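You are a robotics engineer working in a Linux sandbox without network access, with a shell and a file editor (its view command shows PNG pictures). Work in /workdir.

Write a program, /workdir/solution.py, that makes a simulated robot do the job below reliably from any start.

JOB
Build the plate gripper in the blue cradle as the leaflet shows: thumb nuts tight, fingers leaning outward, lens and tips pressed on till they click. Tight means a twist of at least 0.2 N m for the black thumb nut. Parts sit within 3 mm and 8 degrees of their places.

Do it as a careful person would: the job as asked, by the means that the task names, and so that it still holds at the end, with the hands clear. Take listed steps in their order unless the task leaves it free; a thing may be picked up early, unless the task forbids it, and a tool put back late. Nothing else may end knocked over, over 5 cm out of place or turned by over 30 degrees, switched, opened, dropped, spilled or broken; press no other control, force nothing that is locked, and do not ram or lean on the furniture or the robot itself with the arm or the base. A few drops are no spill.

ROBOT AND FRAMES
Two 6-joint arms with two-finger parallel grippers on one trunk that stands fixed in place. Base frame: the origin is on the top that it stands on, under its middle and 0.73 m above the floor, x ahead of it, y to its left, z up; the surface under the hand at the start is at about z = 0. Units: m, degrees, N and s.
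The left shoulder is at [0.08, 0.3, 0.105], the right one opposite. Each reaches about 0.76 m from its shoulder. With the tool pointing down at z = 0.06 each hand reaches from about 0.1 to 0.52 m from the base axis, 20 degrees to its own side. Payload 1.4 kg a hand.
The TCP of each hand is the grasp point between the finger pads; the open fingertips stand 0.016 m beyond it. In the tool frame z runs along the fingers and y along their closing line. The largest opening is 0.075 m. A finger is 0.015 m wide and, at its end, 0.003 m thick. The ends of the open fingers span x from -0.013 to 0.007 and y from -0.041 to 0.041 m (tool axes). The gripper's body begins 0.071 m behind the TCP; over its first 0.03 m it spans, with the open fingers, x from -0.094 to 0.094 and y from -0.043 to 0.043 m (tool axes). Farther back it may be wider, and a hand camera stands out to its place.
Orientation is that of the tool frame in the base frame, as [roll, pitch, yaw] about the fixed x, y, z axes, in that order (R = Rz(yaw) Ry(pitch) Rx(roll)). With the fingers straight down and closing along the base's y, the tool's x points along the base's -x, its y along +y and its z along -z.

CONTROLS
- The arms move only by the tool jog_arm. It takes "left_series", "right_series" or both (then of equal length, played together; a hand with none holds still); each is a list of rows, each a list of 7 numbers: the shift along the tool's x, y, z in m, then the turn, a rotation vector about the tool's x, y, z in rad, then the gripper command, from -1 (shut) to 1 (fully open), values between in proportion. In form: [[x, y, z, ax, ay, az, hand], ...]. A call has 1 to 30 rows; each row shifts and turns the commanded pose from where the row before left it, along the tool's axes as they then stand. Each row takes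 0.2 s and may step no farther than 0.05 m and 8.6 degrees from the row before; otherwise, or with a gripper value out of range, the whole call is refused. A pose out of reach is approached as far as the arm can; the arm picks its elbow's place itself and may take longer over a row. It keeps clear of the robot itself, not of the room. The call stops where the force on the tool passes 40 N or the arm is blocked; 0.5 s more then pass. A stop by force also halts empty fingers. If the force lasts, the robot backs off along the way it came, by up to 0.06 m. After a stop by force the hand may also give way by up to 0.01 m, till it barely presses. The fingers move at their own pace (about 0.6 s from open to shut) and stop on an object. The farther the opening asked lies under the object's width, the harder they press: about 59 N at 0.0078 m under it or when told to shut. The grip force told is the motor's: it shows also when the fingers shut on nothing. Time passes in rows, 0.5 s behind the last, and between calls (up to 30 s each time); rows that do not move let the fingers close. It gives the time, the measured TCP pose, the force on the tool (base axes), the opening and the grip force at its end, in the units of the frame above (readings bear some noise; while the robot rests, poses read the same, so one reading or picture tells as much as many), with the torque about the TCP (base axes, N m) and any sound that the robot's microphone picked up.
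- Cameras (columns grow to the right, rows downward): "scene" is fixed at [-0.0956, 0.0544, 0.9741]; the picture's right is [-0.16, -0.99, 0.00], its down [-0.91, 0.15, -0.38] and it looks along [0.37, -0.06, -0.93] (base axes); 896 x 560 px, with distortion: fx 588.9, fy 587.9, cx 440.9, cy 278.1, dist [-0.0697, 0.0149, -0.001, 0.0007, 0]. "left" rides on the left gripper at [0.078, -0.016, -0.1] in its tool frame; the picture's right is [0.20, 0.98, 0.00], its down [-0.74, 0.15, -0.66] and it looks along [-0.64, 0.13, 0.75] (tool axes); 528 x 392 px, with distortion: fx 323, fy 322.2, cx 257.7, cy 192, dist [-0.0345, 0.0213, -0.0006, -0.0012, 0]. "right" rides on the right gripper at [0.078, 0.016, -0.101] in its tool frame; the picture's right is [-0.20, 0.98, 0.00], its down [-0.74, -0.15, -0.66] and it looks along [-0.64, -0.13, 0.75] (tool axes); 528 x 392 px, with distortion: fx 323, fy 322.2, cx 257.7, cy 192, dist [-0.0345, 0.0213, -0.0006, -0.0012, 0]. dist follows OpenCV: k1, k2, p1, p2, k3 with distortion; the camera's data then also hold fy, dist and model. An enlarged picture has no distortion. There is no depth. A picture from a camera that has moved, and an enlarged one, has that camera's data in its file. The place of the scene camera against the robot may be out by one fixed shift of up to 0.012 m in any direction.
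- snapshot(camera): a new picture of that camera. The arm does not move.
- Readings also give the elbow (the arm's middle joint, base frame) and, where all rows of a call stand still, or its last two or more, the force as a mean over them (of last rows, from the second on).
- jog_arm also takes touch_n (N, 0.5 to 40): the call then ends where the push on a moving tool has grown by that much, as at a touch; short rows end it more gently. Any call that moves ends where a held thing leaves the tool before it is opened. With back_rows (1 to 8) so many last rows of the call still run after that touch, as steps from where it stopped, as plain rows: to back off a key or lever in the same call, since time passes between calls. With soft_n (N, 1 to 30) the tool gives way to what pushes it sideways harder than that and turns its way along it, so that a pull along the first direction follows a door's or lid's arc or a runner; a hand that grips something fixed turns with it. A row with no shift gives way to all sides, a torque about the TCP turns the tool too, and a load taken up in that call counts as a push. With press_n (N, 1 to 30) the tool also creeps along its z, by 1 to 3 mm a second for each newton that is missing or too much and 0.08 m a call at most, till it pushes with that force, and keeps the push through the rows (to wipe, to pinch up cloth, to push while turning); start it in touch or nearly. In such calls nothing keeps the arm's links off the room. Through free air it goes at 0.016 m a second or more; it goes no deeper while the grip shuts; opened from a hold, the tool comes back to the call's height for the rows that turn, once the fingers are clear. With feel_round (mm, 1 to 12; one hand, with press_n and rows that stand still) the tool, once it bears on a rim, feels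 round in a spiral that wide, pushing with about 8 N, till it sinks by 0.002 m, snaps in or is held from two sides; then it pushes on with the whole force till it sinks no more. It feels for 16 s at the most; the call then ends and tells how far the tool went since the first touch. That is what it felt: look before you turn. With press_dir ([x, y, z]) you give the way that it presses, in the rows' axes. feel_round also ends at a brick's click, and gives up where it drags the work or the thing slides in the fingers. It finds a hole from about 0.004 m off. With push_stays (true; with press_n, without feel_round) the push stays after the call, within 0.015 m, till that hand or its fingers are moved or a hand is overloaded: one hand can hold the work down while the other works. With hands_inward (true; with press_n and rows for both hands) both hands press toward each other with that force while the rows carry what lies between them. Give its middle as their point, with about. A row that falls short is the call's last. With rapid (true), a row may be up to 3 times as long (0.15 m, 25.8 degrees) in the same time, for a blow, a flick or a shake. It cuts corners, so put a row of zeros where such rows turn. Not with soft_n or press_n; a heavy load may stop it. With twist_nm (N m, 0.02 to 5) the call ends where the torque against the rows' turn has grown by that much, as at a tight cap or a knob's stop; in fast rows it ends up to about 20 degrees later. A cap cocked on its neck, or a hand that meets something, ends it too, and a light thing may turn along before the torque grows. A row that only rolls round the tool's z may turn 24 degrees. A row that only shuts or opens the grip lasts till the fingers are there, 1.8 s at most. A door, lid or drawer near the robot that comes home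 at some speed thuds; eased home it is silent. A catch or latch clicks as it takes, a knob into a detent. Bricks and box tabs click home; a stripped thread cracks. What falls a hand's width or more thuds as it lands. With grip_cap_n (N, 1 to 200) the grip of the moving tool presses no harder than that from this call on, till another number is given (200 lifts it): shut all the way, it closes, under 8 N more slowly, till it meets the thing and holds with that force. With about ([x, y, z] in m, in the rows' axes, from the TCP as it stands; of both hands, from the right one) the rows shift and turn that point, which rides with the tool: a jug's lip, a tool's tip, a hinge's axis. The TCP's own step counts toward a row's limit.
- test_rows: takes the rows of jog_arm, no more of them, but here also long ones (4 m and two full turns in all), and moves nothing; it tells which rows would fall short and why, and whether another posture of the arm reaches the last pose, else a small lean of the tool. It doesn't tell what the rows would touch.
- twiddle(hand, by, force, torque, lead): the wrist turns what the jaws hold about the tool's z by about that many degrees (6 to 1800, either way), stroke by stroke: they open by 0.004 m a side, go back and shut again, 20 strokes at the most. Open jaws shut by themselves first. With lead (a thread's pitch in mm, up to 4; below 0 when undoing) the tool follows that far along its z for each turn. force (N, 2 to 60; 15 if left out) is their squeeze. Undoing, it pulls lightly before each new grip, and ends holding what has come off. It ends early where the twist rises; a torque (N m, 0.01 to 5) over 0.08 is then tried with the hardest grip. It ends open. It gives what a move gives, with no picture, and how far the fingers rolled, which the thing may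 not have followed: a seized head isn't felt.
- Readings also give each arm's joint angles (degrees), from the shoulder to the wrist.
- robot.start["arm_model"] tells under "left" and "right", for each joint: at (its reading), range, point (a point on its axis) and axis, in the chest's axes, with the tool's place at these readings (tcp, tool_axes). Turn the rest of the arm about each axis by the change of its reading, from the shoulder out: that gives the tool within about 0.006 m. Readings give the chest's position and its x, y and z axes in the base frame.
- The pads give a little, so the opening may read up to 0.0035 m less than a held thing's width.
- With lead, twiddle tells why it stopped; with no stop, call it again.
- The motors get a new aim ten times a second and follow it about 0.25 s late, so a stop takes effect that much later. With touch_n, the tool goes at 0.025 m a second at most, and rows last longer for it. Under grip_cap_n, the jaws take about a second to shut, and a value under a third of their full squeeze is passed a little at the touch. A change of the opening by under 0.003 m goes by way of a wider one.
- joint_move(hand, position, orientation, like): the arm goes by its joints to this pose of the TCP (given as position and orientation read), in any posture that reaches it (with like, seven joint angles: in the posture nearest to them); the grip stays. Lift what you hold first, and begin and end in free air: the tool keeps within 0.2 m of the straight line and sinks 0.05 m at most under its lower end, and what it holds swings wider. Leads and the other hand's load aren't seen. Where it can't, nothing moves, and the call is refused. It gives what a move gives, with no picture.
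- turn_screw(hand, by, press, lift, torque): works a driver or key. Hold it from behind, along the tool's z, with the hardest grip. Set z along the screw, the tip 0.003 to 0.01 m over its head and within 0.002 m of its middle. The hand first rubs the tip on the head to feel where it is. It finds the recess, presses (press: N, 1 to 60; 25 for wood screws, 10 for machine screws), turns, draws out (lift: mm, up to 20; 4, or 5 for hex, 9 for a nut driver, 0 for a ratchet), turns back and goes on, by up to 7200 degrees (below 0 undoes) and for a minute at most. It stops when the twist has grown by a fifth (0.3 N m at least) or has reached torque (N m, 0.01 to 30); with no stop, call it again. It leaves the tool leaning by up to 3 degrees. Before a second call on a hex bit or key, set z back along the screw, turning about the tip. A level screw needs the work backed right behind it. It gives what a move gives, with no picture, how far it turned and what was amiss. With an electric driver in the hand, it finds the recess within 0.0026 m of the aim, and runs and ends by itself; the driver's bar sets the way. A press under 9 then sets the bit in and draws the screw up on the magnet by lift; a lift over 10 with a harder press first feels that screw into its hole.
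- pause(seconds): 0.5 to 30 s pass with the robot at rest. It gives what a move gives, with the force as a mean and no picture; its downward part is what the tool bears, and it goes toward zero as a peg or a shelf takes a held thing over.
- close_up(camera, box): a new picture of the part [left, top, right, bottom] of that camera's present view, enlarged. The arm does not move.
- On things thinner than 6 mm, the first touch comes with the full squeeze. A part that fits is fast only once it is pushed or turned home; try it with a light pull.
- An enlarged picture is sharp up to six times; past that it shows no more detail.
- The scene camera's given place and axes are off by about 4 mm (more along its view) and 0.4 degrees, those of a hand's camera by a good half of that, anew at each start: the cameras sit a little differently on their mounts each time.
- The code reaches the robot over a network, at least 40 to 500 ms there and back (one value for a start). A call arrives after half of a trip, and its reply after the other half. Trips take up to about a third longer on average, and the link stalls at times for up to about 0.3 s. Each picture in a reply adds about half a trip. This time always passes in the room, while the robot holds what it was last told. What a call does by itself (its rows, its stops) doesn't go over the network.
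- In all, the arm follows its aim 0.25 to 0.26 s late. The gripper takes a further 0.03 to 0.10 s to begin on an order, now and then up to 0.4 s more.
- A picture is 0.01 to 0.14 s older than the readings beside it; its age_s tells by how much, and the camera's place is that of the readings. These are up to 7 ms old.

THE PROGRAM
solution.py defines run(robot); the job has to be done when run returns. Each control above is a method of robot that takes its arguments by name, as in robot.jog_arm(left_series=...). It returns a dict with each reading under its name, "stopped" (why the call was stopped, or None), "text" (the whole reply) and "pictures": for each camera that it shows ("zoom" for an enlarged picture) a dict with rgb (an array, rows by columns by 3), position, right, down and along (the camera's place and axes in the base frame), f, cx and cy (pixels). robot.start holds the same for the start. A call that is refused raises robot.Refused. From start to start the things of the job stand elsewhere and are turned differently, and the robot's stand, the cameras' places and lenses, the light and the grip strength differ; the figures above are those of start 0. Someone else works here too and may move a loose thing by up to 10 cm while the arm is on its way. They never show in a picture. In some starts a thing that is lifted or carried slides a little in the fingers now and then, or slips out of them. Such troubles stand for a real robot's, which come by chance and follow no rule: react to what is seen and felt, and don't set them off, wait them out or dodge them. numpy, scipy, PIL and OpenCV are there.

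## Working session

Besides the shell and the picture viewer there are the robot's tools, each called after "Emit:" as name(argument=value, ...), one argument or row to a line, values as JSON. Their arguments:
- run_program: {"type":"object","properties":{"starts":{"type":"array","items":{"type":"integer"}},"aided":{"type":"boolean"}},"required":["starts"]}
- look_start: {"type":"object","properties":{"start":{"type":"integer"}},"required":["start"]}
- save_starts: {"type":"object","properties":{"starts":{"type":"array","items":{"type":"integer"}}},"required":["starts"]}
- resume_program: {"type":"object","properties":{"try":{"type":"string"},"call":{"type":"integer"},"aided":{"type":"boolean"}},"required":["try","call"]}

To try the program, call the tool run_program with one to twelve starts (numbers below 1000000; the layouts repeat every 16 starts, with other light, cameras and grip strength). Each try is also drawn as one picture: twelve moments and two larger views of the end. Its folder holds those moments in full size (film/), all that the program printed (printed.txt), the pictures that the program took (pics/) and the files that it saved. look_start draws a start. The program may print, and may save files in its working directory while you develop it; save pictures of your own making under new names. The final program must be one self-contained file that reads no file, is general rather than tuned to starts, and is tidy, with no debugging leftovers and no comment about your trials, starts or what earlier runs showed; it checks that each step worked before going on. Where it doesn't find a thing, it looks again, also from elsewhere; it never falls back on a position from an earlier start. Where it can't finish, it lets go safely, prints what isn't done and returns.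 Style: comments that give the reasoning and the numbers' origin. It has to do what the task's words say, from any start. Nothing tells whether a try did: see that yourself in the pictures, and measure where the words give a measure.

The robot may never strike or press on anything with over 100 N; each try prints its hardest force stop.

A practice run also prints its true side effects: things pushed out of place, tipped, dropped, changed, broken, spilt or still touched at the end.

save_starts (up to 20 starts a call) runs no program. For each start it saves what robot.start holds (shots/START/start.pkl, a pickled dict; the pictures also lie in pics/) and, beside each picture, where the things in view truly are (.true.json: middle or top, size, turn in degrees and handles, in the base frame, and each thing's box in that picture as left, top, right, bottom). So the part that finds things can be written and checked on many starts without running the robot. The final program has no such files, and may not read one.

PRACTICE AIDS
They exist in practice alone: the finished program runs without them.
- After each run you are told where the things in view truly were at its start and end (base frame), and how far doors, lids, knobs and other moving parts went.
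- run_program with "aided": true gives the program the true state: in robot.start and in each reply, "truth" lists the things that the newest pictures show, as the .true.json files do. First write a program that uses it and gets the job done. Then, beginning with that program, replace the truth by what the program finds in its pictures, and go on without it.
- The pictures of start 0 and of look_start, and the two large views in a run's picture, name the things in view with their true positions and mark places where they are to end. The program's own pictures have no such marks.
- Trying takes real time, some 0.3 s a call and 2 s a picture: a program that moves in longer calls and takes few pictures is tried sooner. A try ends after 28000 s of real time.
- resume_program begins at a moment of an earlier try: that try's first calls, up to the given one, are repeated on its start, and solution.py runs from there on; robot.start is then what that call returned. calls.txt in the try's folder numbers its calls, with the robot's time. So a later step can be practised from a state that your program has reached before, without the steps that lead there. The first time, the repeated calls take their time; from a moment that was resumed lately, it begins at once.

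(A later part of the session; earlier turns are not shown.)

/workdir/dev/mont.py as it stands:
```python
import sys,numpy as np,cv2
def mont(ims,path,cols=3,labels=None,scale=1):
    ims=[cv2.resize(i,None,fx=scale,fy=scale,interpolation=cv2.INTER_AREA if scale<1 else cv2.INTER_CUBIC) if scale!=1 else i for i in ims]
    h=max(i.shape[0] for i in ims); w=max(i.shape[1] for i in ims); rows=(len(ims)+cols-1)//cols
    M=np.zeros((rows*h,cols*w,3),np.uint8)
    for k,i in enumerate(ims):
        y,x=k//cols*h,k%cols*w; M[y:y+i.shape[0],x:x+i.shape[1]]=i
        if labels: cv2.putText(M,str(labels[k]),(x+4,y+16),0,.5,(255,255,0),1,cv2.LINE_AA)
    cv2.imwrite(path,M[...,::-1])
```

```bash
cd /workdir; cat src/k_hand.py src/l_build.py
```

```text
from j_plan import *  # build: skip


# ----------------------------------------------------------------------------
# Finding a part again, taking it up and putting it down
# ----------------------------------------------------------------------------

STILL_THERE = .33  # the score that confirms a part where it is expected
LOOK_HEIGHT = .045  # from here the camera sees past the jaws to what they will take


def around(shape, T, margin):
    """Points that frame a shape in a picture."""
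    return (move(T, shape.corners[::3])[:, None] + margin * np.r_[np.eye(3), -np.eye(3)]).reshape(-1, 3)


class Load:
    """A part in a hand. H is its pose in the tool frame; score is how well it fitted there."""

    def __init__(self, arm, part, H, score):
        self.arm, self.part, self.kind, self.H, self.score = arm, part, part.kind, H, score

    @property
    def T(self):
        return self.arm.tool @ self.H


class Handler(Planner):
    load = None

    def use(self, arm):
        for other in self.arms:
            if other is not arm:
                self.park(other)

    def go(self, arm, T):
        """Travel to a pose of the tool, or as near to its lean as the arm gets."""
        goal = self.reach(arm, T)[0]
        if np.isnan(goal).any():
            raise Trouble("the %s hand cannot reach that far" % arm.hand)
        load = self.load
        self.travel(arm, goal, load and (load.kind, load.H), [load.part] if load else [])

    def refresh(self, view):
        """Forget the loose parts that are not where they were, and look for all that are missing."""
        for part in [p for p in self.parts if not p.seat]:
            shape, others = part.kind.shape, self.solids([part])
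            if np.linalg.norm(part.T[:3, 3] - view.eye) < .4 and Edges(view, shape, part.T, others).seen > .7:
                T, score, _ = search(view, shape, [part.T], .006, ON_TABLE, others)
                if score < STILL_THERE or coloured(view, part.kind, T, others) < .3:
                    log("gone", part.kind.name, part.T[:3, 3], score, coloured(view, part.kind, T, others))  # build: skip
                    show(view, [(shape, T)], "gone")  # build: skip
                    self.parts.remove(part)
        self.find_parts([view])

    def look_at(self, spot, unlike=()):
        """A wide view of a spot, from the handiest posture whose camera is 8 cm from the places given."""
        options = []
        for arm in self.arms:
            Q = self.viewpoints(arm, spot, (.2, .27, .35), 0)
            eyes = move(forward(arm.base, Q), arm.mount[:3, 3])[:, 0]
            sight = eyes - spot
            cost = np.abs(Q - arm.q).sum(1) / 8 + np.abs(Q[:, 4]) + 8 * np.linalg.norm(sight, axis=1) - unit(sight)[:, 2]
            for eye in unlike:
                cost += 3 * (np.linalg.norm(eyes - eye, axis=1) < .08)
            options += zip(cost, itertools.repeat(arm), Q)
        for _, arm, q in sorted(options, key=lambda option: option[0])[:3]:
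            try:
                self.use(arm)
                arm.aim = 0.0
                self.travel(arm, q)
            except Trouble:
                continue
            self.views.append(arm.look())
            self.refresh(self.views[-1])
            return self.views[-1]

    def hunt(self, kind):
        """Look at patches of the part's colour, then at the table's least seen places, till it is found."""
        visited = []
        low, high = PATCH_SIZES[kind.name if kind.name != "cover" else "housing"]
        for _ in range(16):
            if any(p.kind is kind and not p.seat for p in self.parts):
                return
            spots = [view.ground(u, kind.height / 2) for view in self.views[::-1]
                     for size, u, _ in self.strangers(view, kind.colour) if low / 2 < size / MM < high]
            spots = [s for s in spots if all(np.linalg.norm(s - v) > .04 for v in visited)]
            unseen = (ground_map(self.views, "table") == 0) & self.on_table(GRID)
            for v in visited:
                unseen &= np.linalg.norm(GRID - v, axis=2) > .06
            unseen = cv2.GaussianBlur(unseen.astype(np.float32), (0, 0), .04 / CELL)
            visited.append(spots[0] if spots else GRID[np.unravel_index(unseen.argmax(), unseen.shape)])
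            log("hunt", kind.name, visited[-1], len(spots))  # build: skip
            self.look_at(visited[-1])
        raise Trouble("a %s is not to be found" % kind.title)

    def locate(self, arm, part):
        """Measure a part on the table in a close-up; False if it is not there."""
        kind, others = part.kind, self.solids([part])
        view = arm.look(around(kind.shape, part.T, .008))
        poses = [level(part.T)] + list(turned(kind, move(part.T, kind.shape.centre))) * bool(kind.period)
        T, score, _ = search(view, kind.shape, poses, .01, loose(10, .8, .3, 10), others)
        log("locate", kind.name, six(gap(part.T, kind.twin(T, part.T))), score)  # build: skip
        show(view, [(kind.shape, T)], "locate")  # build: skip
        if score > STILL_THERE:
            part.T = kind.twin(level(T, T[2, 3]), part.T)
        return score > STILL_THERE

    def take(self, plan):
        """Grip the part. False if it was not where the plan had it."""
        arm, part, kind, G = plan.arm, plan.part, plan.part.kind, plan.grasp.G
        planned = part.T
        self.use(arm)
        arm.aim = plan.opening
        self.go(arm, shifted(planned @ G, max(LOOK_HEIGHT, kind.height + .004) * EZ))
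        self.refresh(arm.look())
        if part in self.parts and not self.locate(arm, part):
            self.parts.remove(part)
        if part not in self.parts or np.abs(move(part.T, kind.ends) - move(planned, kind.ends)).max() > .004:
            return False
        goal = part.T @ G
        over = kind.height + .004 - (goal[2, 3] - TIP_Z)
        space = (plan.opening - plan.grasp.width) / MM / 2
        arm.settle(shifted(goal, over * EZ), np.zeros(3), (space / 2.5, 4, 1.5, 3))
        arm.follow(arm.line(shifted(goal, .001 * EZ), 5 * MM))
        arm.settle(goal, np.zeros(3), (1.2, .9, .8, min(2, 2 * kind.swing / DEG)))
        log("at grasp", six(gap(goal, arm.tool)), arm.force)  # build: skip
        if arm.tool[2, 3] - goal[2, 3] > .003:
            raise Trouble("the jaws came down on something beside the %s" % kind.title)
        H = inv(arm.tool) @ part.T
        H = shifted(H, -move(H, G[:3, 3])[1] * EY)  # the jaws bring it to their middle
        arm.grip(0.0)
        log("gripped", arm.width / MM, plan.grasp.width / MM, arm.reply[arm.hand + "_finger_force"])  # build: skip
        if not -.005 < arm.width - plan.grasp.width < .003:
            raise Trouble("the jaws closed to %.0f mm on the %s" % (arm.width / MM, kind.title))
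        view = arm.look(around(kind.shape, arm.tool @ H, .004))
        T, score, _ = fit([view], kind.shape, view.tool @ H, loose(1, .5, .7, 2), (8, 5, 3, 2, 1.3, .9), self.solids([part]))
        log("in hand", six(gap(view.tool @ H, T)), score)  # build: skip
        show(view, [(kind.shape, T), (jaws(round(arm.width, 4)), view.tool)], "hand")  # build: skip
        self.load = Load(arm, part, inv(view.tool) @ T, score)
        arm.weight, arm.burden = kind.weight, move(self.load.H, kind.shape.centre)
        return True

    def watch_load(self, views, hiders):
        """Measure the part in the hand again: it may have slid, or swung about the closing line."""
        load, tool = self.load, views[0].tool
        shape, before = load.kind.shape, tool @ load.H
        T, score, _ = fit(views, shape, before, loose(.4, .4, .7, 1), hiders=hiders)
        if score < .85 * load.score or np.abs(move(T, shape.corners) - move(before, shape.corners)).max() > .8 * MM:
            for down, swing in itertools.product((0, .002, .005), (0, -5, 5, -12, 12)):
                start = shifted(tool @ pose(spin(1, swing * DEG)) @ load.H, -down * EZ)
                other, better, _ = fit(views, shape, start, loose(2, 3, 5, 3), (8, 5, 3, 2, 1.3, .9), hiders)
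                if better > score + .03:
                    T, score = other, better
        log("load", six(gap(before, T)), score, load.score)  # build: skip
        if score < .55 * load.score:
            raise Trouble("the %s has shifted in the jaws" % load.kind.title)
        load.H = inv(tool) @ T

    def let_go(self, opening):
        """Open, and rise till the fingertips are over the part and the camera sees it."""
        arm, part = self.load.arm, self.load.part
        part.T, self.load = self.load.T, None
        arm.release(opening)
        top = part.T[2, 3] + part.kind.height + .008 - (arm.tool[2, 3] - TIP_Z)
        path = self.rise(arm, arm.q, max(top, .03))
        if path is None:
            raise Trouble("the %s hand cannot rise from the %s" % (arm.hand, part.kind.title))
        arm.follow(finer(path))

    def set_down(self, plan):
        load, arm = self.load, plan.arm
        self.go(arm, shifted(plan.target, .02 * EZ) @ inv(load.H))
        self.watch_load([arm.look(around(load.kind.shape, load.T, .006))], [])
        arm.follow(arm.line(shifted(plan.target, -.001 * EZ) @ inv(load.H), 3 * MM))
        self.let_go(plan.release)
        plan.part.T = level(plan.part.T)


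def finer(path):
    """The path with a posture put in between each two."""
    return [q for a, b in zip(path, path[1:]) for q in ((a + b) / 2, b)]
from k_hand import *  # build: skip


# ----------------------------------------------------------------------------
# Fitting parts together
# ----------------------------------------------------------------------------

ASSEMBLY = loose(2, 1, .3, .4)  # how well a calibrated arm knows where the cradle is
PITCH = 1 * MM  # of the studs' thread
TWIST = .45  # N m: twice what is asked, as the reading may be off by 0.15


class Builder(Handler):
    def sight_assembly(self, views, guess, prior, hiders):
        """The cradle's pose in the views, from its edges and those of all that is mounted on it."""
        members = [(CRADLE, np.eye(4))] + [(p.kind.shape, inv(self.cradle) @ p.T) for p in self.mounted()]
        return fit(views, members, guess, prior, (5, 2.5, 1.4, .9), hiders)

    def sight_seat(self, views, seat, cradle, hiders):
        """The seat's pose. The part below has some play, so its own edges have the last word."""
        shift = cradle @ inv(self.cradle)
        if seat.below is None:
            return cradle @ seat.offset
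        others = [(shape, shift @ T) for shape, T in self.solids([seat.below])]
        T, score, _ = fit(views, seat.below.kind.shape, shift @ seat.below.T, loose(.4, .15, .5, .7), (3, 2, 1.3, .9),
                          others + hiders)
        log("  below", six(gap(shift @ seat.below.T, T)), score)  # build: skip
        return T @ seat.offset

    def align(self, plan, seat, aim):
        """Bring the load to 4 mm over the mouth of its fit, by sight. Returns its pose when seated.

        aim is added to where the seat is seen.
        """
        load, arm, kind = self.load, plan.arm, self.load.kind
        cradle, prior = self.cradle, ASSEMBLY
        hover = shifted(plan.target, (kind.clear + HOVER) * EZ)
        if kind.shape.radius > .06:  # it would hide what it goes on, so that is first seen from one side
            side = hover[:3, 1] * np.sign(hover[:3, 1] @ (arm.base - hover[:3, 3]))
            self.go(arm, shifted(hover, .055 * side + .015 * EZ) @ inv(load.H))
            view = arm.look()
            cradle, score, information = self.sight_assembly([view], cradle, prior, [(kind.shape, load.T)])
            log("  aside", six(gap(self.cradle, cradle)), score)  # build: skip
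            show(view, [(s, cradle @ inv(self.cradle) @ T) for s, T in self.solids()] + [(kind.shape, load.T)], "aside")  # build: skip
            prior = loose(.7, .4, .15, .15)
        self.go(arm, cradle @ inv(self.cradle) @ hover @ inv(load.H))
        for attempt in range(7):
            frame = np.r_[around(kind.shape, load.T, .006), around(kind.shape, plan.target, .006)]
            views = [arm.look(frame)] + ([arm.look()] if attempt == 0 and kind.shape.radius < .06 else [])
            self.watch_load(views[:1], [])
            held = [(kind.shape, views[0].tool @ load.H)]
            cradle, score, _ = self.sight_assembly(views, cradle, prior, held)
            log("  assembly", six(gap(self.cradle, cradle)), score)  # build: skip
            if score < .25:
                raise Trouble("the place for the %s is not to be made out" % kind.title)
            prior = loose(.5, .2, .08, .12)
            target = shifted(self.sight_seat(views, seat, cradle, held), aim)
            target = kind.twin(level(target, target[2, 3]), plan.target)
            show(views[0], held + [(s, cradle @ inv(self.cradle) @ T) for s, T in self.solids([load.part])], "align")  # build: skip
            # The last 4 mm are gone by the shoulder alone, which leaves the other joints where they are.
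            q = arm.line(shifted(target, kind.entry * EZ) @ inv(load.H))[-1]
            goal, foot = forward(arm.base, q + self.dip(q, -4 * MM)), load.H[:3, 3]
            tolerance = np.array([.5, 2, min(1.5, 1.2 * kind.swing / DEG), .45 * kind.swing / DEG])
            log("  off", six(gap(goal @ load.H, load.T)))  # build: skip
            if attempt == 6 or attempt and arm.within(goal, foot, (1.1 + .2 * attempt) * tolerance):
                return target
            if kind.clear > kind.entry and not attempt:
                arm.settle(shifted(goal, (kind.clear - kind.entry + .002) * EZ), foot, 2.5 * tolerance)
            arm.settle(goal, foot, tolerance, 8)

    def dip(self, q, depth):
        """The turn of the shoulder that lowers the load by so much."""
        arm = self.load.arm
        return np.eye(6)[1] * depth / -jacobian(arm.base, q, (forward(arm.base, q) @ self.load.H)[:3, 3])[2, 1]

    def press(self, goal, force, cone=0.0, rows=4):
        """Push the load to a pose with a force that leans by cone and circles, and ease off.

        A lean under the parts' friction cannot slide the load off a flat rim, but it works it down a chamfer.
        """
        load, arm = self.load, self.load.arm
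        t = np.arange(1, rows + 1)
        sway = cone * np.minimum(t / 5, 1) * np.minimum((rows - t) / 3, 1)
        forces = force * np.minimum(t / 3, 1)[:, None] * np.c_[sway * np.cos(t * .7), sway * np.sin(t * .7), -t / t]
        path = [blend(load.T, goal, min(1.5 * i / rows, 1)) @ flat(0, 0, 2.5 * s * load.kind.swing * np.sin(i * 1.1))
                for i, s in zip(t, sway)]
        arm.follow(list(inverse(arm.base, np.array(path) @ inv(load.H))), forces, load.H[:3, 3], ease=False)
        log("  pressed", six(gap(goal, load.T)), arm.force, arm.sounds)  # build: skip
        arm.follow([arm.q] * 2, -np.outer([force / 2, 1], EZ), load.H[:3, 3], ease=False)

    def insert(self, target):
        """Lower the load into its fit, as far as a light push takes it. Returns its height over the seat."""
        load, arm, kind = self.load, self.load.arm, self.load.kind

        def height():
            return load.T[2, 3] - target[2, 3]

        for _ in range(3):
            arm.shove(self.dip(arm.q, height() - kind.entry + 2 * MM))
            log("  dipped", six(gap(target, load.T)), arm.force, arm.sounds)  # build: skip
            if height() < kind.entry + .5 * MM:
                break
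        if height() > kind.entry - 2.5 * MM:
            self.press(shifted(target, (kind.entry - 2 * MM) * EZ), 5, .45, 24)
            log("  coned", six(gap(target, load.T)), arm.force, arm.sounds)  # build: skip
        for force in (2, 5):
            if kind.rest + .8 * MM < height() < kind.entry - 1.5 * MM:
                self.press(shifted(target, (kind.rest - MM) * EZ), force, .3, 16)
                log("  pushed", six(gap(target, load.T)), arm.force, arm.sounds)  # build: skip
        return height()

    def snap(self, target):
        """Press harder and harder till the load clicks home."""
        load, arm = self.load, self.load.arm
        arm.sounds = []
        for force in (10, 15, 20, 26, 32):
            self.press(level(load.T, load.T[2, 3]), force, rows=8)
            log("  snap", force, six(gap(target, load.T)), arm.sounds)  # build: skip
            if any("click" in sound for sound in arm.sounds):
                return
        raise Trouble("the %s does not click" % load.kind.title)

    def arc(self, arm, T, step):
        """The postures that turn the tool about the upright through T, in steps, as far as it can go."""
        turns = flat(0, 0, step * np.arange(1, int(np.pi / abs(step)) + 1))
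        Q = arm.solve(T @ turns @ inv(T) @ arm.tool, 5 * DEG)
        free = self.clearance(arm, Q, .042, skip=[self.load.part]) > 1.5 * MM
        return list(Q[:np.argmin(np.r_[free, False])])

    def screw(self, plan, target):
        """Run the nut down stroke by stroke, clockwise from above, and tighten it.

        Once it bears on the cover its twist grows by 0.0125 N m a degree, and the jaws slip at 0.9 N m.
        """
        load, arm, kind = self.load, plan.arm, self.load.kind
        turned = 0.0

        def twist():
            return arm.reply[arm.hand + "_ft_torque"][2]

        while turned < 2.2 * np.pi * (kind.rest + 3 * MM) / PITCH:
            axis, roll = level(load.T, load.T[2, 3]), arm.q[5]
            try:
                stroke = self.arc(arm, axis, -6.8 * DEG)
                if stroke:
                    arm.follow(stroke, np.tile(-2 * EZ, (len(stroke), 1)), load.H[:3, 3], False, twist_nm=.2)
            except Trouble as trouble:
                if "torque" not in str(trouble):
                    raise
            if not arm.synced or twist() > .2:
                lead = arm.command - arm.holding(arm.q)
                for q in self.arc(arm, axis, -4 * DEG)[:12]:
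                    arm.send([arm.holding(q) + lead] * 2)
                    log("   twist", twist(), arm.q[5] / DEG)  # build: skip
                    if twist() > TWIST:
                        return
                arm.aim = .042
                arm.grip(.042)
                arm.sync()
            turned += arm.q[5] - roll
            log("  stroke", turned / DEG, six(gap(target, load.T))[:3], twist(), arm.width / MM)  # build: skip
            arm.release(.042)
            nut = shifted(target, max(kind.rest - turned / (2 * np.pi) * PITCH, 0) * EZ)
            arm.follow(self.arc(arm, axis, 6.8 * DEG))
            view = arm.look(around(kind.shape, nut, .008))
            T, score, _ = search(view, kind.shape, [nut], .006, loose(4, .15, .3, 10))
            log("   nut", six(gap(nut, T))[:3], score)  # build: skip
            show(view, [(kind.shape, T)], "nut")  # build: skip
            if score < STILL_THERE:
                raise Trouble("the %s is not on its stud" % kind.title)
            T = kind.twin(level(T, nut[2, 3]), arm.tool @ inv(plan.grasp.G))
            arm.settle(T @ plan.grasp.G, np.zeros(3), (1.5, 1.3, 2, 10), 5)
            load.H = inv(arm.tool) @ T
            arm.grip(0.0)
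        raise Trouble("the %s does not get tight" % kind.title)

    def inspect(self, arm, part, seat):
        """Measure a part that was let go on its seat, and note it as mounted if it sits there."""
        kind = part.kind
        part.T, part.seat = kind.twin(self.pose_of(seat), part.T), seat
        views = [arm.look(around(kind.shape, part.T, .008)), arm.look()]
        cradle, score, information = self.sight_assembly(views, self.cradle, ASSEMBLY, [])
        log("  inspect assembly", six(gap(self.cradle, cradle)), score)  # build: skip
        shift = cradle @ inv(self.cradle)
        expected, others = shift @ part.T, [(shape, shift @ T) for shape, T in self.solids([part])]
        T, seated, _ = fit(views[:1], kind.shape, expected, loose(.7, .2, .3, 2), (5, 3, 2, 1.3, .9), others)
        U, raised, _ = max((fit(views[:1], kind.shape, shifted(expected, z * EZ), loose(.5, 2, 2, 3), hiders=others)
                            for z in np.linspace(.003, kind.entry, 4)), key=lambda f: f[1])
        log("  inspect", six(gap(expected, T)), seated, six(gap(expected, U)), raised)  # build: skip
        show(views[0], others + [(kind.shape, T)], "inspect")  # build: skip
        part.T = level(inv(shift) @ T, part.T[2, 3])
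        if score > FOUND:
            self.learn(views[1], cradle, information)
        return seated > STILL_THERE and (raised < seated + .05 or U[2, 3] - expected[2, 3] < .002)

    def mount(self, kind, seat):
        for attempt in range(8):
            self.hunt(kind)
            T = self.pose_of(seat)
            part = min((p for p in self.parts if p.kind is kind and not p.seat), key=lambda p: np.linalg.norm(p.T[:3, 3] - T[:3, 3]))
            plan, direct = self.plan(part, T)
            log("plan", kind.name, plan.arm.hand, plan.grasp.family, direct, plan.cost, plan.opening / MM, plan.release / MM)  # build: skip
            if not self.take(plan):
                continue
            if not direct:
                self.set_down(plan)
                continue
            self.fit_in(plan, seat)
            self.let_go(plan.release)
            self.inspect(plan.arm, part, seat)
            return

    def fit_in(self, plan, seat):
        load, arm, kind = self.load, plan.arm, self.load.kind
        aim = np.zeros(3)
        for _ in range(4):
            target = self.align(plan, seat, aim)
            hook.save(self, "aligned")  # build: skip
            if kind.name in hook.STOP: raise SystemExit  # build: skip
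            height = self.insert(target)
            if height < kind.rest + 1.5 * MM:
                break
            # It rests on the rim. A camera errs along its line of sight, and the height shows by how much.
            sight = move(arm.tool, arm.mount[:3, 3]) - target[:3, 3]
            if height > kind.entry - 1.5 * MM:
                aim = aim + sight / sight[2] * np.clip(height - kind.entry, -2 * MM, 2 * MM)
            arm.follow(arm.line(shifted(target, (kind.clear + .004) * EZ) @ inv(load.H), 3 * MM))
        else:
            raise Trouble("the %s does not go into its place" % kind.title)
        if kind.name == "nut":
            self.screw(plan, target)
        elif kind.rest:
            self.snap(target)

    def seats(self, kind):
        belows = [None] if kind.below == "cradle" else [p for p in self.mounted() if p.kind.name == kind.below]
        return [Seat(below, offset) for below in belows for offset in kind.seats
                if not any(p.kind is kind and p.seat.below is below and np.allclose(p.seat.offset, offset) for p in self.mounted())]

    def build(self):
        for kind in KINDS.values():
            for seat in self.seats(kind):
                self.mount(kind, seat)
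                hook.save(self, kind.name)  # build: skip
```

```bash
cd /workdir; cat src/i_survey.py dev/hook.py dev/ov.py dev/dbg.py dev/p0.py dev/fitdims.py
```

```text
from h_room import *  # build: skip


# ----------------------------------------------------------------------------
# Getting to know the table: the cradle, the arms' errors, the leaflet, the parts
# ----------------------------------------------------------------------------

SWEEP = (-105, -70, -35, 0, PARKED)  # the hand hides 36 degrees of a picture that is 78 wide
FOUND = .42  # true fits score 0.5 to 0.8, fits on other things under 0.4
ON_TABLE = loose(15, 1.5, .7, 15)


def blobs(mask, least):
    """The connected patches of a mask, largest first."""
    n, label, stats, _ = cv2.connectedComponentsWithStats(mask.astype(np.uint8))
    return [label == i for i in 1 + np.argsort(-stats[1:, 4]) if stats[i, 4] >= least]


def middle_of(patch):
    return np.argwhere(patch).mean(0)[::-1]


def turned(kind, spot):
    """Upright poses at a spot, in steps of yaw that move the part's ends by some 7 mm."""
    step = 5 if kind.shape.radius > .06 else 15
    poses = flat(0, 0, np.arange(0, kind.period or 1, step) * DEG)
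    return shifted(poses, spot * [1, 1, 0] - (poses[:, :3, :3] @ kind.shape.centre) * [1, 1, 0])


def coloured(view, kind, T, hiders=()):
    """The share of the part's pixels that have its colour."""
    masks = colours(view)
    inside = view.mask([(kind.shape, T)], -1) & masks["free"] & ~view.mask(hiders)
    return masks[kind.colour][inside].mean() if inside.any() else 0.0


class Surveyor(Room):
    def __init__(self, robot):
        super().__init__([Arm(robot, hand) for hand in BASES])
        self.sightings, self.views = [], []

    def travel(self, arm, goal, held=None, skip=()):
        if not arm.synced:
            arm.sync()
        if np.abs(goal - arm.q).max() > 1.5 * DEG:
            width = arm.width if held else max(arm.width, arm.aim)
            arm.follow(between(arm, arm.q, goal) if self.leaflet is None else self.route(arm, goal, width, held, skip))

    def park(self, arm):
        self.travel(arm, stance(arm, PARKED))

    def find_mount(self, arm):
        """Where the camera really sits on the hand, from its picture of the open fingers."""
        view = arm.look(move(arm.tool, hand_points(FULL_OPENING)[:60, :3]))
        view.place(arm.told_mount, [])
        shape = jaws(round(arm.width, 4))
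        shift, _ = slide(view, shape, np.eye(4), 45)
        start = pose(p=view.camera[:3, :2] @ shift * .125 / view.f)  # the fingers are 0.125 m from the lens
        T, score, _ = fit([view], shape, start, loose(2.5, 2.5, .25, .25), (8, 5, 3, 2, 1.3, .9), anchor=np.eye(4))
        if score > .33:  # half of the fingers' edges are black on black
            arm.mount = inv(T) @ arm.told_mount
        return score > .33

    def sight_cradle(self, view):
        """Look for the blue cradle in a wide view, and measure it in a close-up."""
        for patch in blobs(colours(view)["blue"], 900)[:2]:
            spot = view.ground(middle_of(patch), .015)
            poses = flat(spot[0], spot[1], np.arange(0, 180, 5) * DEG)
            T, score, _ = search(view, CRADLE, poses, .07, loose(30, 20, 4, 10))
            if score > FOUND and Edges(view, CRADLE, T).seen > .5 and abs(T[2, 3]) < .05:
                return self.measure_cradle(view.arm, T, loose(5, 5, 1, 1))
        return False

    def measure_cradle(self, arm, guess, prior):
        view = arm.look(move(guess, CRADLE.corners))
        T, score, H = search(view, CRADLE, [guess], .025, prior)
        if score < FOUND:
            return False
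        if self.cradle is None:
            self.cradle = flat(T[0, 3], T[1, 3], yaw_of(T))
        if abs(wrap(yaw_of(T) - yaw_of(self.cradle))) > np.pi / 2:
            T = T @ flat(0, 0, np.pi)
        self.learn(view, T, H)
        return True

    def learn(self, view, cradle, information):
        self.sightings.append(Sighting(view, cradle, information))
        before, self.cradle = self.cradle, calibrate(self.arms, self.sightings, self.cradle)
        for part in self.parts:
            if part.seat:
                part.T = self.cradle @ inv(before) @ part.T

    def map_table(self):
        table, pale = (ground_map([view.renew() for view in self.views], colour) for colour in ("table", "pale"))
        self.leaflet, match = find_leaflet(table, pale)
        if match < .35:
            raise Trouble("the leaflet, which the arms must keep clear of, is not to be seen")
        bare = cv2.morphologyEx((table > pale / 2).astype(np.uint8), cv2.MORPH_OPEN, np.ones((4, 4)))
        cells = GRID[blobs(cv2.dilate(bare, np.ones((3, 3))), 1)[0]]
        cells = cells[move(inv(self.leaflet), cells)[:, 0] < BOARD[1] + .02]  # the leaflet stands by the wall
        self.outline = ConvexHull(cv2.approxPolyDP(
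            cv2.convexHull(cells[:, :2].astype(np.float32)), CELL, True)[:, 0]).equations

    def calibrate_arm(self, arm, count=7):
        """See the cradle from postures that differ as much as possible."""
        Q = self.viewpoints(arm, move(self.cradle, CRADLE.centre), (.2, .26, .33, .42), 0)
        chosen = [arm.q]
        for _ in range(count if len(Q) else 0):
            apart = np.linalg.norm((Q[:, None] - chosen) * [2, 1.5, 1, 1, 1.5, .5], axis=2).min(1)
            chosen.append(Q[apart.argmax()])
        for q in sorted(chosen[1:], key=lambda q: q[5]):
            try:
                self.travel(arm, q)
            except Trouble:
                continue
            self.measure_cradle(arm, self.cradle, loose(10, 10, 2, 2))
        self.park(arm)

    def survey(self):
        for arm in self.arms:
            self.travel(arm, stance(arm, -20))
            mounted = self.find_mount(arm)
            for azimuth in SWEEP:
                arm.aim = 0.0 if mounted else FULL_OPENING
                self.travel(arm, stance(arm, azimuth))
                if not mounted:
                    mounted = self.find_mount(arm)
                    arm.grip(0.0)
                self.views.append(arm.look())
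                self.sight_cradle(self.views[-1])
        if self.cradle is None:
            raise Trouble("the blue cradle is not to be seen")
        self.map_table()
        self.floor = max(kind.height for kind in KINDS.values()) + .005
        for arm in self.arms:
            self.calibrate_arm(arm)
        self.floor = 0.0
        self.map_table()
        self.find_parts(self.views)

    def on_table(self, points):
        """Which points lie over the part of the table where things can stand."""
        u = move(inv(self.leaflet), points)
        ok = (points[..., :2] @ self.outline[:, :2].T + self.outline[:, 2]).max(-1) < -.01
        ok &= (u[..., 0] < -.004) | (np.abs(u[..., 1]) > BOARD[0] / 2 + .006)
        for foot in [POLE[0, :2]] + [base[:2] for base in BASES.values()]:
            ok &= np.linalg.norm(points[..., :2] - foot, axis=-1) > .06
        return ok

    def strangers(self, view, colour):
        """Patches of a colour on the table that no known thing accounts for: (size in m, pixel, whole)."""
        masks = colours(view)
        ground = view.ground(np.dstack(np.meshgrid(*map(np.arange, view.rgb.shape[1::-1]))))
        if "room" not in view.cache:
            view.cache["room"] = self.on_table(ground) & (np.linalg.norm(ground - view.eye, axis=2) < .85)
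            for ball in np.r_[POLE, [[*base[:2], z, .05] for base in BASES.values() for z in (.02, .08, .14)]]:
                ray = unit(ground - view.eye)
                view.cache["room"] &= np.linalg.norm(np.cross(ball[:3] - view.eye, ray), axis=2) > ball[3]
        mask = masks[colour] & view.cache["room"] & ~view.mask(self.solids(), 5 if colour == "plain" else 3)
        if colour == "plain":
            mask = cv2.morphologyEx(mask.astype(np.uint8), cv2.MORPH_CLOSE, np.ones((3, 3)))
        mask = cv2.morphologyEx(mask.astype(np.uint8), cv2.MORPH_OPEN, np.ones((5, 5) if colour == "plain" else (3, 3)))
        border = cv2.dilate(np.pad(~masks["free"][2:-2, 2:-2], 2, constant_values=True).astype(np.uint8), np.ones((5, 5)))
        found = []
        for patch in blobs(mask, 25)[:12]:
            u = middle_of(patch)
            scale = np.linalg.norm(view.ground(u) - view.eye) / view.f
            found.append((np.sqrt(patch.sum()) * scale, u, not border[patch].any()))
        return found

    def identify(self, view, kinds, pixel, reach):
        """The kind that fits best at a pixel: (score, part)."""
        best = (0.0, None)
        for kind in kinds:
            poses = turned(kind, view.ground(pixel, kind.shape.centre[2]))
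            T, score, _ = search(view, kind.shape, poses, reach * kind.shape.radius + .004, ON_TABLE)
            if coloured(view, kind, T) > .4 and Edges(view, kind.shape, T).seen > .45 and self.is_free(kind, T):
                best = max(best, (score, Part(kind, T, score)), key=lambda b: b[0])
        return best

    def is_free(self, kind, T, skip=(), room=-.003):
        """Whether a part could stand there without sticking in another."""
        points = move(T, kind.shape.P[::4])
        things = [(CRADLE_BLOCKS, self.cradle)] + [(p.kind.blocks, p.T) for p in self.parts if p not in skip]
        return self.on_table(move(T, kind.shape.centre)) and all(
            block_distance(points, block, U).min() > room for blocks, U in things for block in blocks
            if np.linalg.norm(U[:2, 3] - T[:2, 3]) < .25)

    def missing(self, name):
        return NEEDED[name] - sum(p.kind.name == name for p in self.parts)

    def find_parts(self, views):
        """Add the parts that the views show and that are not known yet; the easiest to tell come first."""
        groups = (["slider"], ["disc"], ["lens"], ["tip"], ["housing", "cover"], ["motor"], ["nut"], ["finger"])
        for names in groups:
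            tried = set()
            while any(self.missing(name) > 0 for name in names):
                kinds = [KINDS[name] for name in names if self.missing(name) > 0]
                low, high = PATCH_SIZES[names[0]]
                candidates = [(not whole, np.linalg.norm(view.ground(u) - view.eye), i, tuple(u.round()))
                              for i, view in enumerate(views) for size, u, whole in self.strangers(view, kinds[0].colour)
                              if low < size / MM < high]
                results = []
                for cut, _, i, u in sorted(c for c in candidates if c[2:] not in tried):
                    results.append(self.identify(views[i], kinds, np.array(u), .9 if cut else .6))
                    if results[-1][0] < FOUND:
                        tried.add((i, u))
                    elif results[-1][0] > FOUND + .13 and not cut:
                        break
                score, part = max(results + [(0, None)], key=lambda r: r[0])
                if score < FOUND:
                    break
                self.parts.append(part)


# The root of the area that a part covers in a picture, in mm at its distance.
PATCH_SIZES = {"slider": (14, 70), "disc": (12, 45), "lens": (9, 35), "tip": (8, 30), "housing": (35, 220),
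               "motor": (25, 90), "nut": (12, 40), "finger": (12, 75)}
"""development only: logs calls, saves and loads states"""
import pickle,time,os,json,sys,copy,io
import numpy as np, cv2
STOP=(); PROXY=None; SHOW=True; SAVE=True
np.set_printoptions(precision=2,suppress=True,linewidth=200)
KEYS={'pictures','left_mean force','right_mean force',"left joints allow a turn about the tool's z of","right joints allow a turn about the tool's z of"}
class Proxy:
    def __init__(s,robot):
        global PROXY; PROXY=s
        s._r=robot; s.start=robot.start; s.Refused=robot.Refused; s.n=0; s.t=0; s.k0=False
    def __getattr__(s,k):
        if k.startswith('_'): raise AttributeError(k)
        f=getattr(s._r,k)
        def g(**a):
            r=f(**a); s.n+=1; s.t=r.get('time_s',s.t)
            if k!='close_up':
                with open('replies.txt','a') as o: o.write(json.dumps([s.n,k,{x:y for x,y in r.items() if x not in('pictures','text','truth')}],default=str)+'\n')
            new=[x for x in r if x not in KEYS]; KEYS.update(new)
            if s.k0 and new: log('NEWKEYS',{x:str(r[x])[:150] for x in new})
            s.k0=True
            if r.get('stopped'): log('STOPPED',r['stopped'])
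            return r
        return g
def six(x): return np.r_[x[:3]*1e3,np.degrees(x[3:])]
def log(*a):
    t=' '.join('%.2f'%x if isinstance(x,(float,np.floating)) else str(x) for x in a)
    if PROXY is None: print(t); return
    with open('log.txt','a') as o: o.write('%d %.0f %s\n'%(PROXY.n,PROXY.t,t))
def show(view,things,tag):
    if not SHOW: return
    from c_vision import Edges
    im=cv2.resize((255*(view.rgb/255.)**.7).astype(np.uint8),None,fx=1.5,fy=1.5,interpolation=cv2.INTER_CUBIC)
    for i,th in enumerate(things):
        for p in (Edges(view,*th,[t for t in things if t is not th]).u+.5)*1.5-.5: cv2.circle(im,(int(round(p[0]*8)),int(round(p[1]*8))),6,[(0,255,0),(255,0,255),(0,255,255)][min(i,2)],-1,cv2.LINE_AA,3)
    d='ov' if PROXY else '/workdir/pics/ov'; os.makedirs(d,exist_ok=True); cv2.imwrite('%s/%03d_%s.jpg'%(d,PROXY.n if PROXY else len(os.listdir(d)),tag),im[...,::-1])
class P(pickle.Pickler):
    def persistent_id(s,o):
        n=type(o).__name__
        if n=='Kind': return 'K'+o.name
        if n=='Proxy': return 'P'
    def reducer_override(s,o):
        if type(o).__name__=='HandView': return (remake,(),{k:v for k,v in o.__dict__.items() if k not in('cache','F')},None,None,setview)
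        return NotImplemented
def remake():
    from e_arm import HandView
    return HandView.__new__(HandView)
def setview(v,d):
    from c_vision import OPPONENT
    v.__dict__.update(d); v.cache={}; v.F=np.log(v.rgb.astype(np.float32)+25)@OPPONENT
class U(pickle.Unpickler):
    def persistent_load(s,k):
        from g_kinds import KINDS
        return PROXY if k=='P' else KINDS[k[1:]]
def save(job,name):
    if not SAVE or PROXY is None: return
    with open('s%03d_%s.pkl'%(PROXY.n,name),'wb') as f: P(f).dump(job)
def load(path):
    job=U(open(path,'rb')).load()
    for a in job.arms:
        if not hasattr(a,'lags'): a.lags=np.radians(np.outer([1,-1],[.45,.8,.9,.65,.7,.55])); a.last_way=np.zeros(6); a.last_lag=np.zeros(6)
        if not hasattr(a,'weight'): a.weight=0.; a.burden=np.zeros(3)
        if 'read' not in a.__dict__:
            from a_kin import inverse,read_pose; a.read=inverse(a.told_base,read_pose(a.reply,a.hand))
    from a_kin import level
    for p in job.mounted(): p.T=level(p.T,job.pose_of(p.seat)[2,3])
    if PROXY: PROXY.n=int(os.path.basename(path)[1:4])
    return job
def moved(arm,path):
    if PROXY is None: return
    with open('moves.pkl','ab') as f: pickle.dump(dict(n=PROXY.n,t=PROXY.t,h=arm.hand,path=np.array(path),read=arm.read,q=arm.q,force=arm.force,torque=arm.reply[arm.hand+'_ft_torque'],stopped=arm.reply['stopped'],width=arm.width),f)
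def moves(path):
    out=[]
    with open(path,'rb') as f:
        while True:
            try: out.append(pickle.load(f))
            except EOFError: return out
import sys,glob,cv2,os
from mont import mont
run=glob.glob('/workdir/runs/%s*'%sys.argv[1])[0]; sel=sys.argv[2].split(',')
fs=sorted(glob.glob(run+'/ov/*.jpg')); b=os.path.basename
def ok(f):
    n=int(b(f)[:3]); return any((int(s.split('-')[0])<=n<=int(s.split('-')[-1])) if s[0].isdigit() else s in b(f) for s in sel)
fs=[f for f in fs if ok(f)]; k=len(fs); cols=int(sys.argv[3]) if len(sys.argv)>3 else 2 if k<=4 else 3 if k<=9 else 4
mont([cv2.imread(f)[...,::-1] for f in fs],'/workdir/pics/m0.png',cols,[b(f) for f in fs],scale=min(1,2/cols))
import sys; sys.path.insert(0,'/workdir/src'); sys.path.insert(0,'/workdir/dev')
from c_vision import *
import pickle,json,time
from mont import mont
np.set_printoptions(precision=2,suppress=True,linewidth=200)
def bright(rgb,g=.7): return (255*(rgb/255.)**g).astype(np.uint8)
def draw(view,shape,T,im=None,hiders=(),col=(0,255,0),k=2):
    im=cv2.resize(bright(view.rgb),None,fx=k,fy=k,interpolation=cv2.INTER_CUBIC) if im is None else im
    for p in ((Edges(view,shape,T,hiders).u+.5)*k-.5): cv2.circle(im,(int(round(p[0]*8)),int(round(p[1]*8))),6,col,-1,cv2.LINE_AA,3)
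    return im
def undist(p):
    K=np.array([[p['f'],0,p['cx']],[0,p.get('fy',p['f']),p['cy']],[0,0,1]]); K2=K.copy(); K2[1,1]=p['f']
    return dict(p,rgb=cv2.undistort(p['rgb'],K,np.array(p['dist'],float),None,K2))
def six(x): return np.r_[x[:3]/MM,x[3:]/DEG]
def pic(run,n):
    import glob
    f=glob.glob('/workdir/runs/%s*/pics/%03d_zoom.png'%(run,n))[0]; p=json.load(open(f[:-3]+'json')); p['rgb']=cv2.imread(f)[...,::-1].copy(); return p
from lay import *
from j_plan import *
def room(s,seed=0):
    rng=np.random.default_rng(seed*100+s)
    r=R(); r.start=pickle.load(open(f'/workdir/shots/{s}/start.pkl','rb')); job=Planner(r)
    for a in job.arms:
        a.errors[0]=rng.normal(size=6)*np.array([.5,.7,.5,0,.7,1])*DEG; a.errors[0,3]=rng.choice([-1,1])*rng.uniform(2,6)*DEG
        a.errors[4,:3]=forward(a.told_base,a.home)[:3,3]-forward(a.told_base,a.home+a.errors[0])[:3,3]
        put(a,stance(a,35))
    job.cradle=cradles()[s]; lf=[t for t in truth(s) if t['name']=='leaflet'][0]
    job.leaflet=flat(*lf['centre'][:2],(lf['yaw']+90)*DEG)@pose(p=[-.0965,0,0])
    n=job.leaflet[:2,0]; job.outline=np.array([[*n,-n@job.leaflet[:2,3]-.2],[-1,0,-.3]])
    job.parts=[Part(KINDS[n],T) for n,T in tposes(s)]
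    for i,n in enumerate(n for n in NEEDED if job.missing(n)>0): job.parts.append(Part(KINDS[n],flat(.2,.38-.76*i,1.)))
    return job
def put(a,q):
    T=forward(a.told_base,a.as_read(q)); a.command=a.as_read(q)
    a.read=a.as_read(q); a.reply=dict(a.reply); a.reply[a.hand+'_position']=T[:3,3]; a.reply[a.hand+'_orientation']=Rotation.from_matrix(T[:3,:3]).as_euler('xyz',degrees=True)
if __name__=='__main__':
  for s in map(int,sys.argv[2:]):
    job=room(s,int(sys.argv[1])); out=[]; t0=time.time()
    for kind in KINDS.values():
        belows=[None] if kind.below=='cradle' else [p for p in job.parts if p.kind.name==kind.below]
        for b in belows:
            for seat in kind.seats:
                S=(job.cradle if b is None else b.T)@seat
                part=min((p for p in job.parts if p.kind is kind and not p.seat),key=lambda p:np.linalg.norm(p.T[:3,3]-S[:3,3])); txt=kind.name[:3]
                for k in range(3):
                    try: plan,direct=job.plan(part,S)
                    except Trouble: txt+=':FAIL'; break
                    txt+=':%s%d/%d(%.1f)'%(plan.arm.hand[0],plan.grasp.family[0],plan.grasp.family[1],plan.cost); part.T=plan.target
                    if direct: break
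                part.T=S; part.seat=(b,0); out.append(txt)
    print(s,'%.0fs'%(time.time()-t0),' '.join(out))
import os; os.environ['OPENBLAS_NUM_THREADS']='1'
import sys,json,os
from m0 import *; from mont import mont
np.set_printoptions(precision=2,suppress=True,linewidth=200)
L=pickle.load(open('../runs/004_start0/log.pkl','rb')); L2,_,S=pickle.load(open('../runs/005_start0/log.pkl','rb'))
tr=S['truth']
def tp(k,dx=0,flip=0):
    t=tr[k]; R=rz(np.radians(t['yaw'])); return pose(R@rz(flip*np.pi),np.array([*t['centre'][:2],0])+R@[dx,0,0])
CR=pose(rz(np.radians(-93)),[0.297,-0.112,0])
SETS=dict(motor=[(l,tp(0)) for l in L[:5]],housing=[(l,tp(1)) for l in L[5:10]],disc=[(l,tp(2)) for l in L[10:13]],cover=[(l,tp(3)) for l in L[15:20]]+[(L2[33],tp(3)),(L2[40],tp(3))],
 slider=[(l,tp(6)) for l in L2[52:56]]+[(L[20],tp(4))],finger=[(l,tp(5,-.005)) for l in L[21:26]]+[(l,tp(7,-.005)) for l in L2[67:71]],nut=[(l,tp(11)) for l in L2[60:64]],tip=[(l,tp(10)) for l in L2[56:60]],lens=[(l,tp(8)) for l in L[26:29]+L2[64:67]],cradle=[(l,CR) for l in L2[:52]])
INFO=np.diag(1/np.array([.01,.01,.01,.05,.05,.05])**2)
def init(sh,W,v,l):
    T=inv(campose(l['pic']))@W; o=move(T,sh.centre); best=None
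    Tc=pose(rv(np.cross(unit(o),[*unit(np.r_[(np.array([264,196])-v.c)/v.f,1])])))@T if 'cradle' not in l['tag'] and v.f>700 else T
    for k in (.94,1,1.06):
        U=Tc.copy(); U[:3,3]+=move(Tc,sh.centre)*(k-1)
        U,s=slide(sh,U,v,150 if v.f>700 else 60); U,_=slide(sh,U,v,15)
        U,s,_=fit(sh,U,v,INFO,sigs=(10,8,6,4,3,2,1.5))
        if best is None or s>best[1]: best=U,s
    return best[0]
def run(name,sigs,show,step=1):
    f,sp,p,fixed=PAR[name]; p=P(p); keys=[k for k in p if k not in fixed]; sh=build(name,p)
    data=SETS[name][::step]; V=[View(l['pic']) for l,_ in data]; Ts=[init(sh,W,v,l) for (l,W),v in zip(data,V)]
    for sig in sigs:
        sh=build(name,p); dsh=[build(name,P({**p,k:p[k]+.01}),sh.counts) for k in keys]
        H=np.eye(len(keys))*(1/.5**2); g=np.zeros(len(keys)); sc=[]; rows=[]
        for a,v in enumerate(V):
            Ts[a],s,_=fit(sh,Ts[a],v,INFO,sigs=(sig,sig)); sc.append(s); T=Ts[a]
            i,_=outline(sh,T,v)
            if len(i)<8: continue
            u,n,J,wl,G=geometry(sh,T,v,i); d,st=v.peaks(u,n,int(2.5*sig+2),.7 if sig<2.5 else 1.3); m,w=match(d,st,np.zeros(len(i)),sig); w=w*wl/sig**2*4
            K=np.array([(G*((x.P[i]-sh.P[i])@T[:3,:3].T)).sum(1)/.01 for x in dsh]).T
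            A=(J*w[:,None]).T; Hi=np.linalg.inv(A@J+INFO); B=A@K
            H+=(K*w[:,None]).T@K-B.T@Hi@B; g+=K.T@(w*m)-B.T@Hi@(A@m)
        dx=np.linalg.solve(H,g)
        for k,x in zip(keys,dx): p[k]=float(p[k]+x)
    print(name,'P('+','.join(f'{k}={p[k]:.2f}' for k in p)+')'); print(np.array(sc))
    sh=build(name,p); pickle.dump((dict(p),Ts),open(f'fit_{name}.pkl','wb'))
    return [draw(sh,Ts[a],V[a])[::-1,::-1] for a in show]
if __name__=='__main__':
    ims=[]
    for a in sys.argv[1:]:
        n,s=a.split(':'); ims+=run(n,eval(os.environ.get('SIG','[2]*5+[1.4]*8+[1.]*8')),[int(x) for x in s.split(',') if x],4 if n=='cradle' else 1)
    if ims: mont(ims,'../pics/a.png',3,None,.5)
```

```bash
cd /workdir; grep -v -e trim -e NEWKEYS -e below -e ' assembly' -e ' load' runs/025_start0/log.txt | grep -v -e stroke -e '   nut' | cut -c1-170 | tail -75; ls runs/025_start0/ov | tr '\n' ' '; ls pics | head -50
```

```text
585 1190    twist 0.44 66.55
586 1192    twist 0.55 70.29
590 1196   inspect [-0.06 -0.15  0.26 -0.23 -0.59  0.24] 0.35 [-0.64  0.29  2.   -2.11 -2.38 -0.12] 0.53
590 1196 plan nut right (0, 8, 0) True 0.05 38.60 31.60
594 1206 locate nut [-0.78 -0.11  4.36 -0.28 -0.5  -0.  ] 0.50
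594 1206 plan nut right (0, 8, 0) True 0.05 38.60 31.60
596 1206 locate nut [ 0.08  0.01 -0.12 -0.08 -0.53  0.  ] 0.50
599 1218 at grasp [-0.43  1.1  -0.15  0.01 -0.26  0.22] [-0.5 -0.1 -0.3]
600 1219 gripped 24.20 24.60 58.70
601 1219 in hand [-0.72 -0.35 -0.03 -0.19 -0.49 -0.13] 0.50
604 1225   off [ 1.61 -0.48  6.59 -0.41  0.56  0.05]
609 1233   off [-0.67 -0.54  0.48  0.09  0.67 -0.62]
612 1237   off [ 0.61  0.66  0.74  0.27  0.32 -1.3 ]
614 1240   off [-0.28 -0.39 -1.14  0.01  0.83 -0.49]
615 1242   dipped [ 0.07 -0.45 12.7   0.18  0.2  -0.64] [-0.8  0.   4.2] []
616 1244   dipped [ 0.13 -0.58 12.85 -0.08  0.76 -0.61] [-0.1 -0.6  6.4] []
617 1246   dipped [ 0.23 -0.33 12.67 -0.21  1.24 -0.61] [1.2 0.  9.2] []
618 1252   pressed [ 0.74  0.72  4.67  0.13 -0.98 -0.63] [1.6 0.6 7.9] []
619 1253   coned [ 0.64  0.78 12.68  0.05 -1.03 -0.6 ] [-0.2  0.4  2.9] []
622 1255   off [ 2.87  1.52 -3.73 -0.41  0.78  0.23]
625 1260   off [-0.57 -0.4   0.23 -0.5   0.59  0.7 ]
630 1268   off [ 0.24  0.48  0.35 -0.49  0.39  0.43]
631 1270   dipped [ 0.14  0.47 10.92 -0.54  0.53  0.37] [-0.5  0.4  3.4] []
632 1272   dipped [ 0.22  0.49 10.59 -0.57  0.63  0.44] [-0.1  0.1  4.8] []
633 1274   dipped [ 0.3   0.39 10.57 -0.81  1.11  0.35] [-0.2 -0.2  6.3] []
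634 1280   pressed [-1.54  0.26 -0.13 -0.08  0.02 -0.83] [ 3.3 -0.1  4.8] []
635 1281   coned [-1.51  0.71  7.87 -0.27 -0.04 -0.63] [-1.2 -0.6  1.3] []
636 1286   pressed [-1.86  0.37  2.16 -0.28  0.11  0.92] [-1.6  0.4  9.7] []
637 1287   pushed [-1.28 -0.51  7.7  -0.21 -0.05  0.83] [ 0.06 -0.07  5.24] []
638 1291   pressed [-1.87  0.3   2.14 -0.26  0.43  0.83] [ 0.   1.2 15.4] []
639 1293   pushed [-1.74  0.54  7.69 -0.3   0.24  1.07] [-0.1 -0.1  1.6] []
720 1534 STOPPED stopped in row 22 (right hand): the torque grew by the amount asked; the commanded pose is now the measured one
721 1535    twist 0.22 60.68
722 1536    twist 0.34 63.54
723 1537    twist 0.37 67.12
724 1538    twist 0.47 70.77
728 1542   inspect [ 0.04  0.37  0.44 -0.39 -0.56 -0.03] 0.37 [-0.22  0.63  1.33 -2.07 -0.96  0.74] 0.49
728 1542 plan lens right (0, 8, 0) True 0.02 36.00 29.00
732 1550 locate lens [ 4.23  0.95  1.27 -0.29  0.38 -0.  ] 0.49
732 1550 plan lens right (0, 8, 0) True 0.02 36.00 29.00
735 1555 locate lens [-0.13 -0.11 -0.46 -0.05  0.05 -0.  ] 0.50
738 1563 at grasp [ 0.72  0.19  0.75 -0.18 -0.55  0.4 ] [-1.2  0.5  0.3]
739 1564 gripped 20.90 22.00 59.00
740 1564 in hand [-0.73 -0.5   0.55 -0.39  0.31 -0.31] 0.32
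743 1571   off [-1.7  -2.54  5.76 -0.27  0.45 -0.34]
749 1581   off [-0.59  0.02  1.72 -0.15  0.72 -0.27]
750 1584   dipped [-0.6  -0.37  5.88 -0.66  1.29 -0.34] [-0.2  1.2  0.1] []
751 1590   pressed [-1.11  0.14 -3.63 -0.09  0.2  -0.75] [3.6 0.9 5.4] []
752 1591   coned [-0.53  0.08  1.79 -0.    0.12 -0.83] [1.1 0.5 2.5] []
753 1594   pressed [-0.28 -0.17 -0.26 -0.2   0.06  0.04] [ 1.45  1.45 14.1 ] []
754 1595   snap 10 [-0.06 -0.41  1.93 -0.02 -0.01 -0.99] []
755 1598   pressed [-0.61  0.19 -0.44 -0.33  0.1   0.13] [-0.71 -0.09 12.65] []
756 1600   snap 15 [-0.99  1.17  1.92 -0.1  -0.08 -0.65] []
757 1602   pressed [-0.26 -0.95 -0.46 -0.41  0.17 -0.1 ] [ 0.5   0.36 20.9 ] []
758 1604   snap 20 [-0.74  0.88  1.7  -0.09 -0.1  -0.67] []
759 1606   pressed [-0.61 -1.58 -2.57 -0.79  0.64 -0.21] [-0.1   0.04 24.6 ] []
760 1608   snap 26 [-0.85  0.77  1.55 -0.04  0.04 -0.71] []
761 1610   pressed [-1.45 -2.62 -4.58 -1.14  0.91 -0.17] [ 0.94 -0.39 30.08] []
762 1612   snap 32 [-0.49  0.63  1.71 -0.12 -0.   -0.75] []
762 1612 Traceback (most recent call last):
  File "solution.py", line 12, in run
    job.build()
    ~~~~~~~~~^^
  File "/workdir/src/l_build.py", line 243, in build
    self.mount(kind, seat)
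    ~~~~~~~~~~^^^^^^^^^^^^
  File "/workdir/src/l_build.py", line 208, in mount
    self.fit_in(plan, seat)
    ~~~~~~~~~~~^^^^^^^^^^^^
  File "/workdir/src/l_build.py", line 233, in fit_in
    self.snap(target)
    ~~~~~~~~~^^^^^^^^
  File "/workdir/src/l_build.py", line 121, in snap
e_arm.Trouble: the lamp lens does not click

457_locate.jpg 459_locate.jpg 464_hand.jpg 467_align.jpg 469_align.jpg 477_align.jpg 486_align.jpg 489_align.jpg 496_nut.jpg 503_nut.jpg 509_nut.jpg 516_nut.jpg 523_nut.jpg 529_nut.jpg 539_nut.jpg 548_nut.jpg 555_nut.jpg 561_nut.jpg 567_nut.jpg 575_nut.jpg 590_inspect.jpg 594_locate.jpg 596_locate.jpg 601_hand.jpg 604_align.jpg 609_align.jpg 612_align.jpg 614_align.jpg 622_align.jpg 625_align.jpg 630_align.jpg 643_nut.jpg 652_nut.jpg 657_nut.jpg 664_nut.jpg 670_nut.jpg 677_nut.jpg 686_nut.jpg 692_nut.jpg 698_nut.jpg 704_nut.jpg 710_nut.jpg 717_nut.jpg 728_inspect.jpg 732_locate.jpg 735_locate.jpg 740_hand.jpg 743_align.jpg 749_align.jpg a.png
m0.png
m1.png
m2.png
m3.png
```

```bash
cd /workdir/dev; python ov.py 025 594,601,614,643,728,732,740,743,749 3
```

```text
(no output)
```

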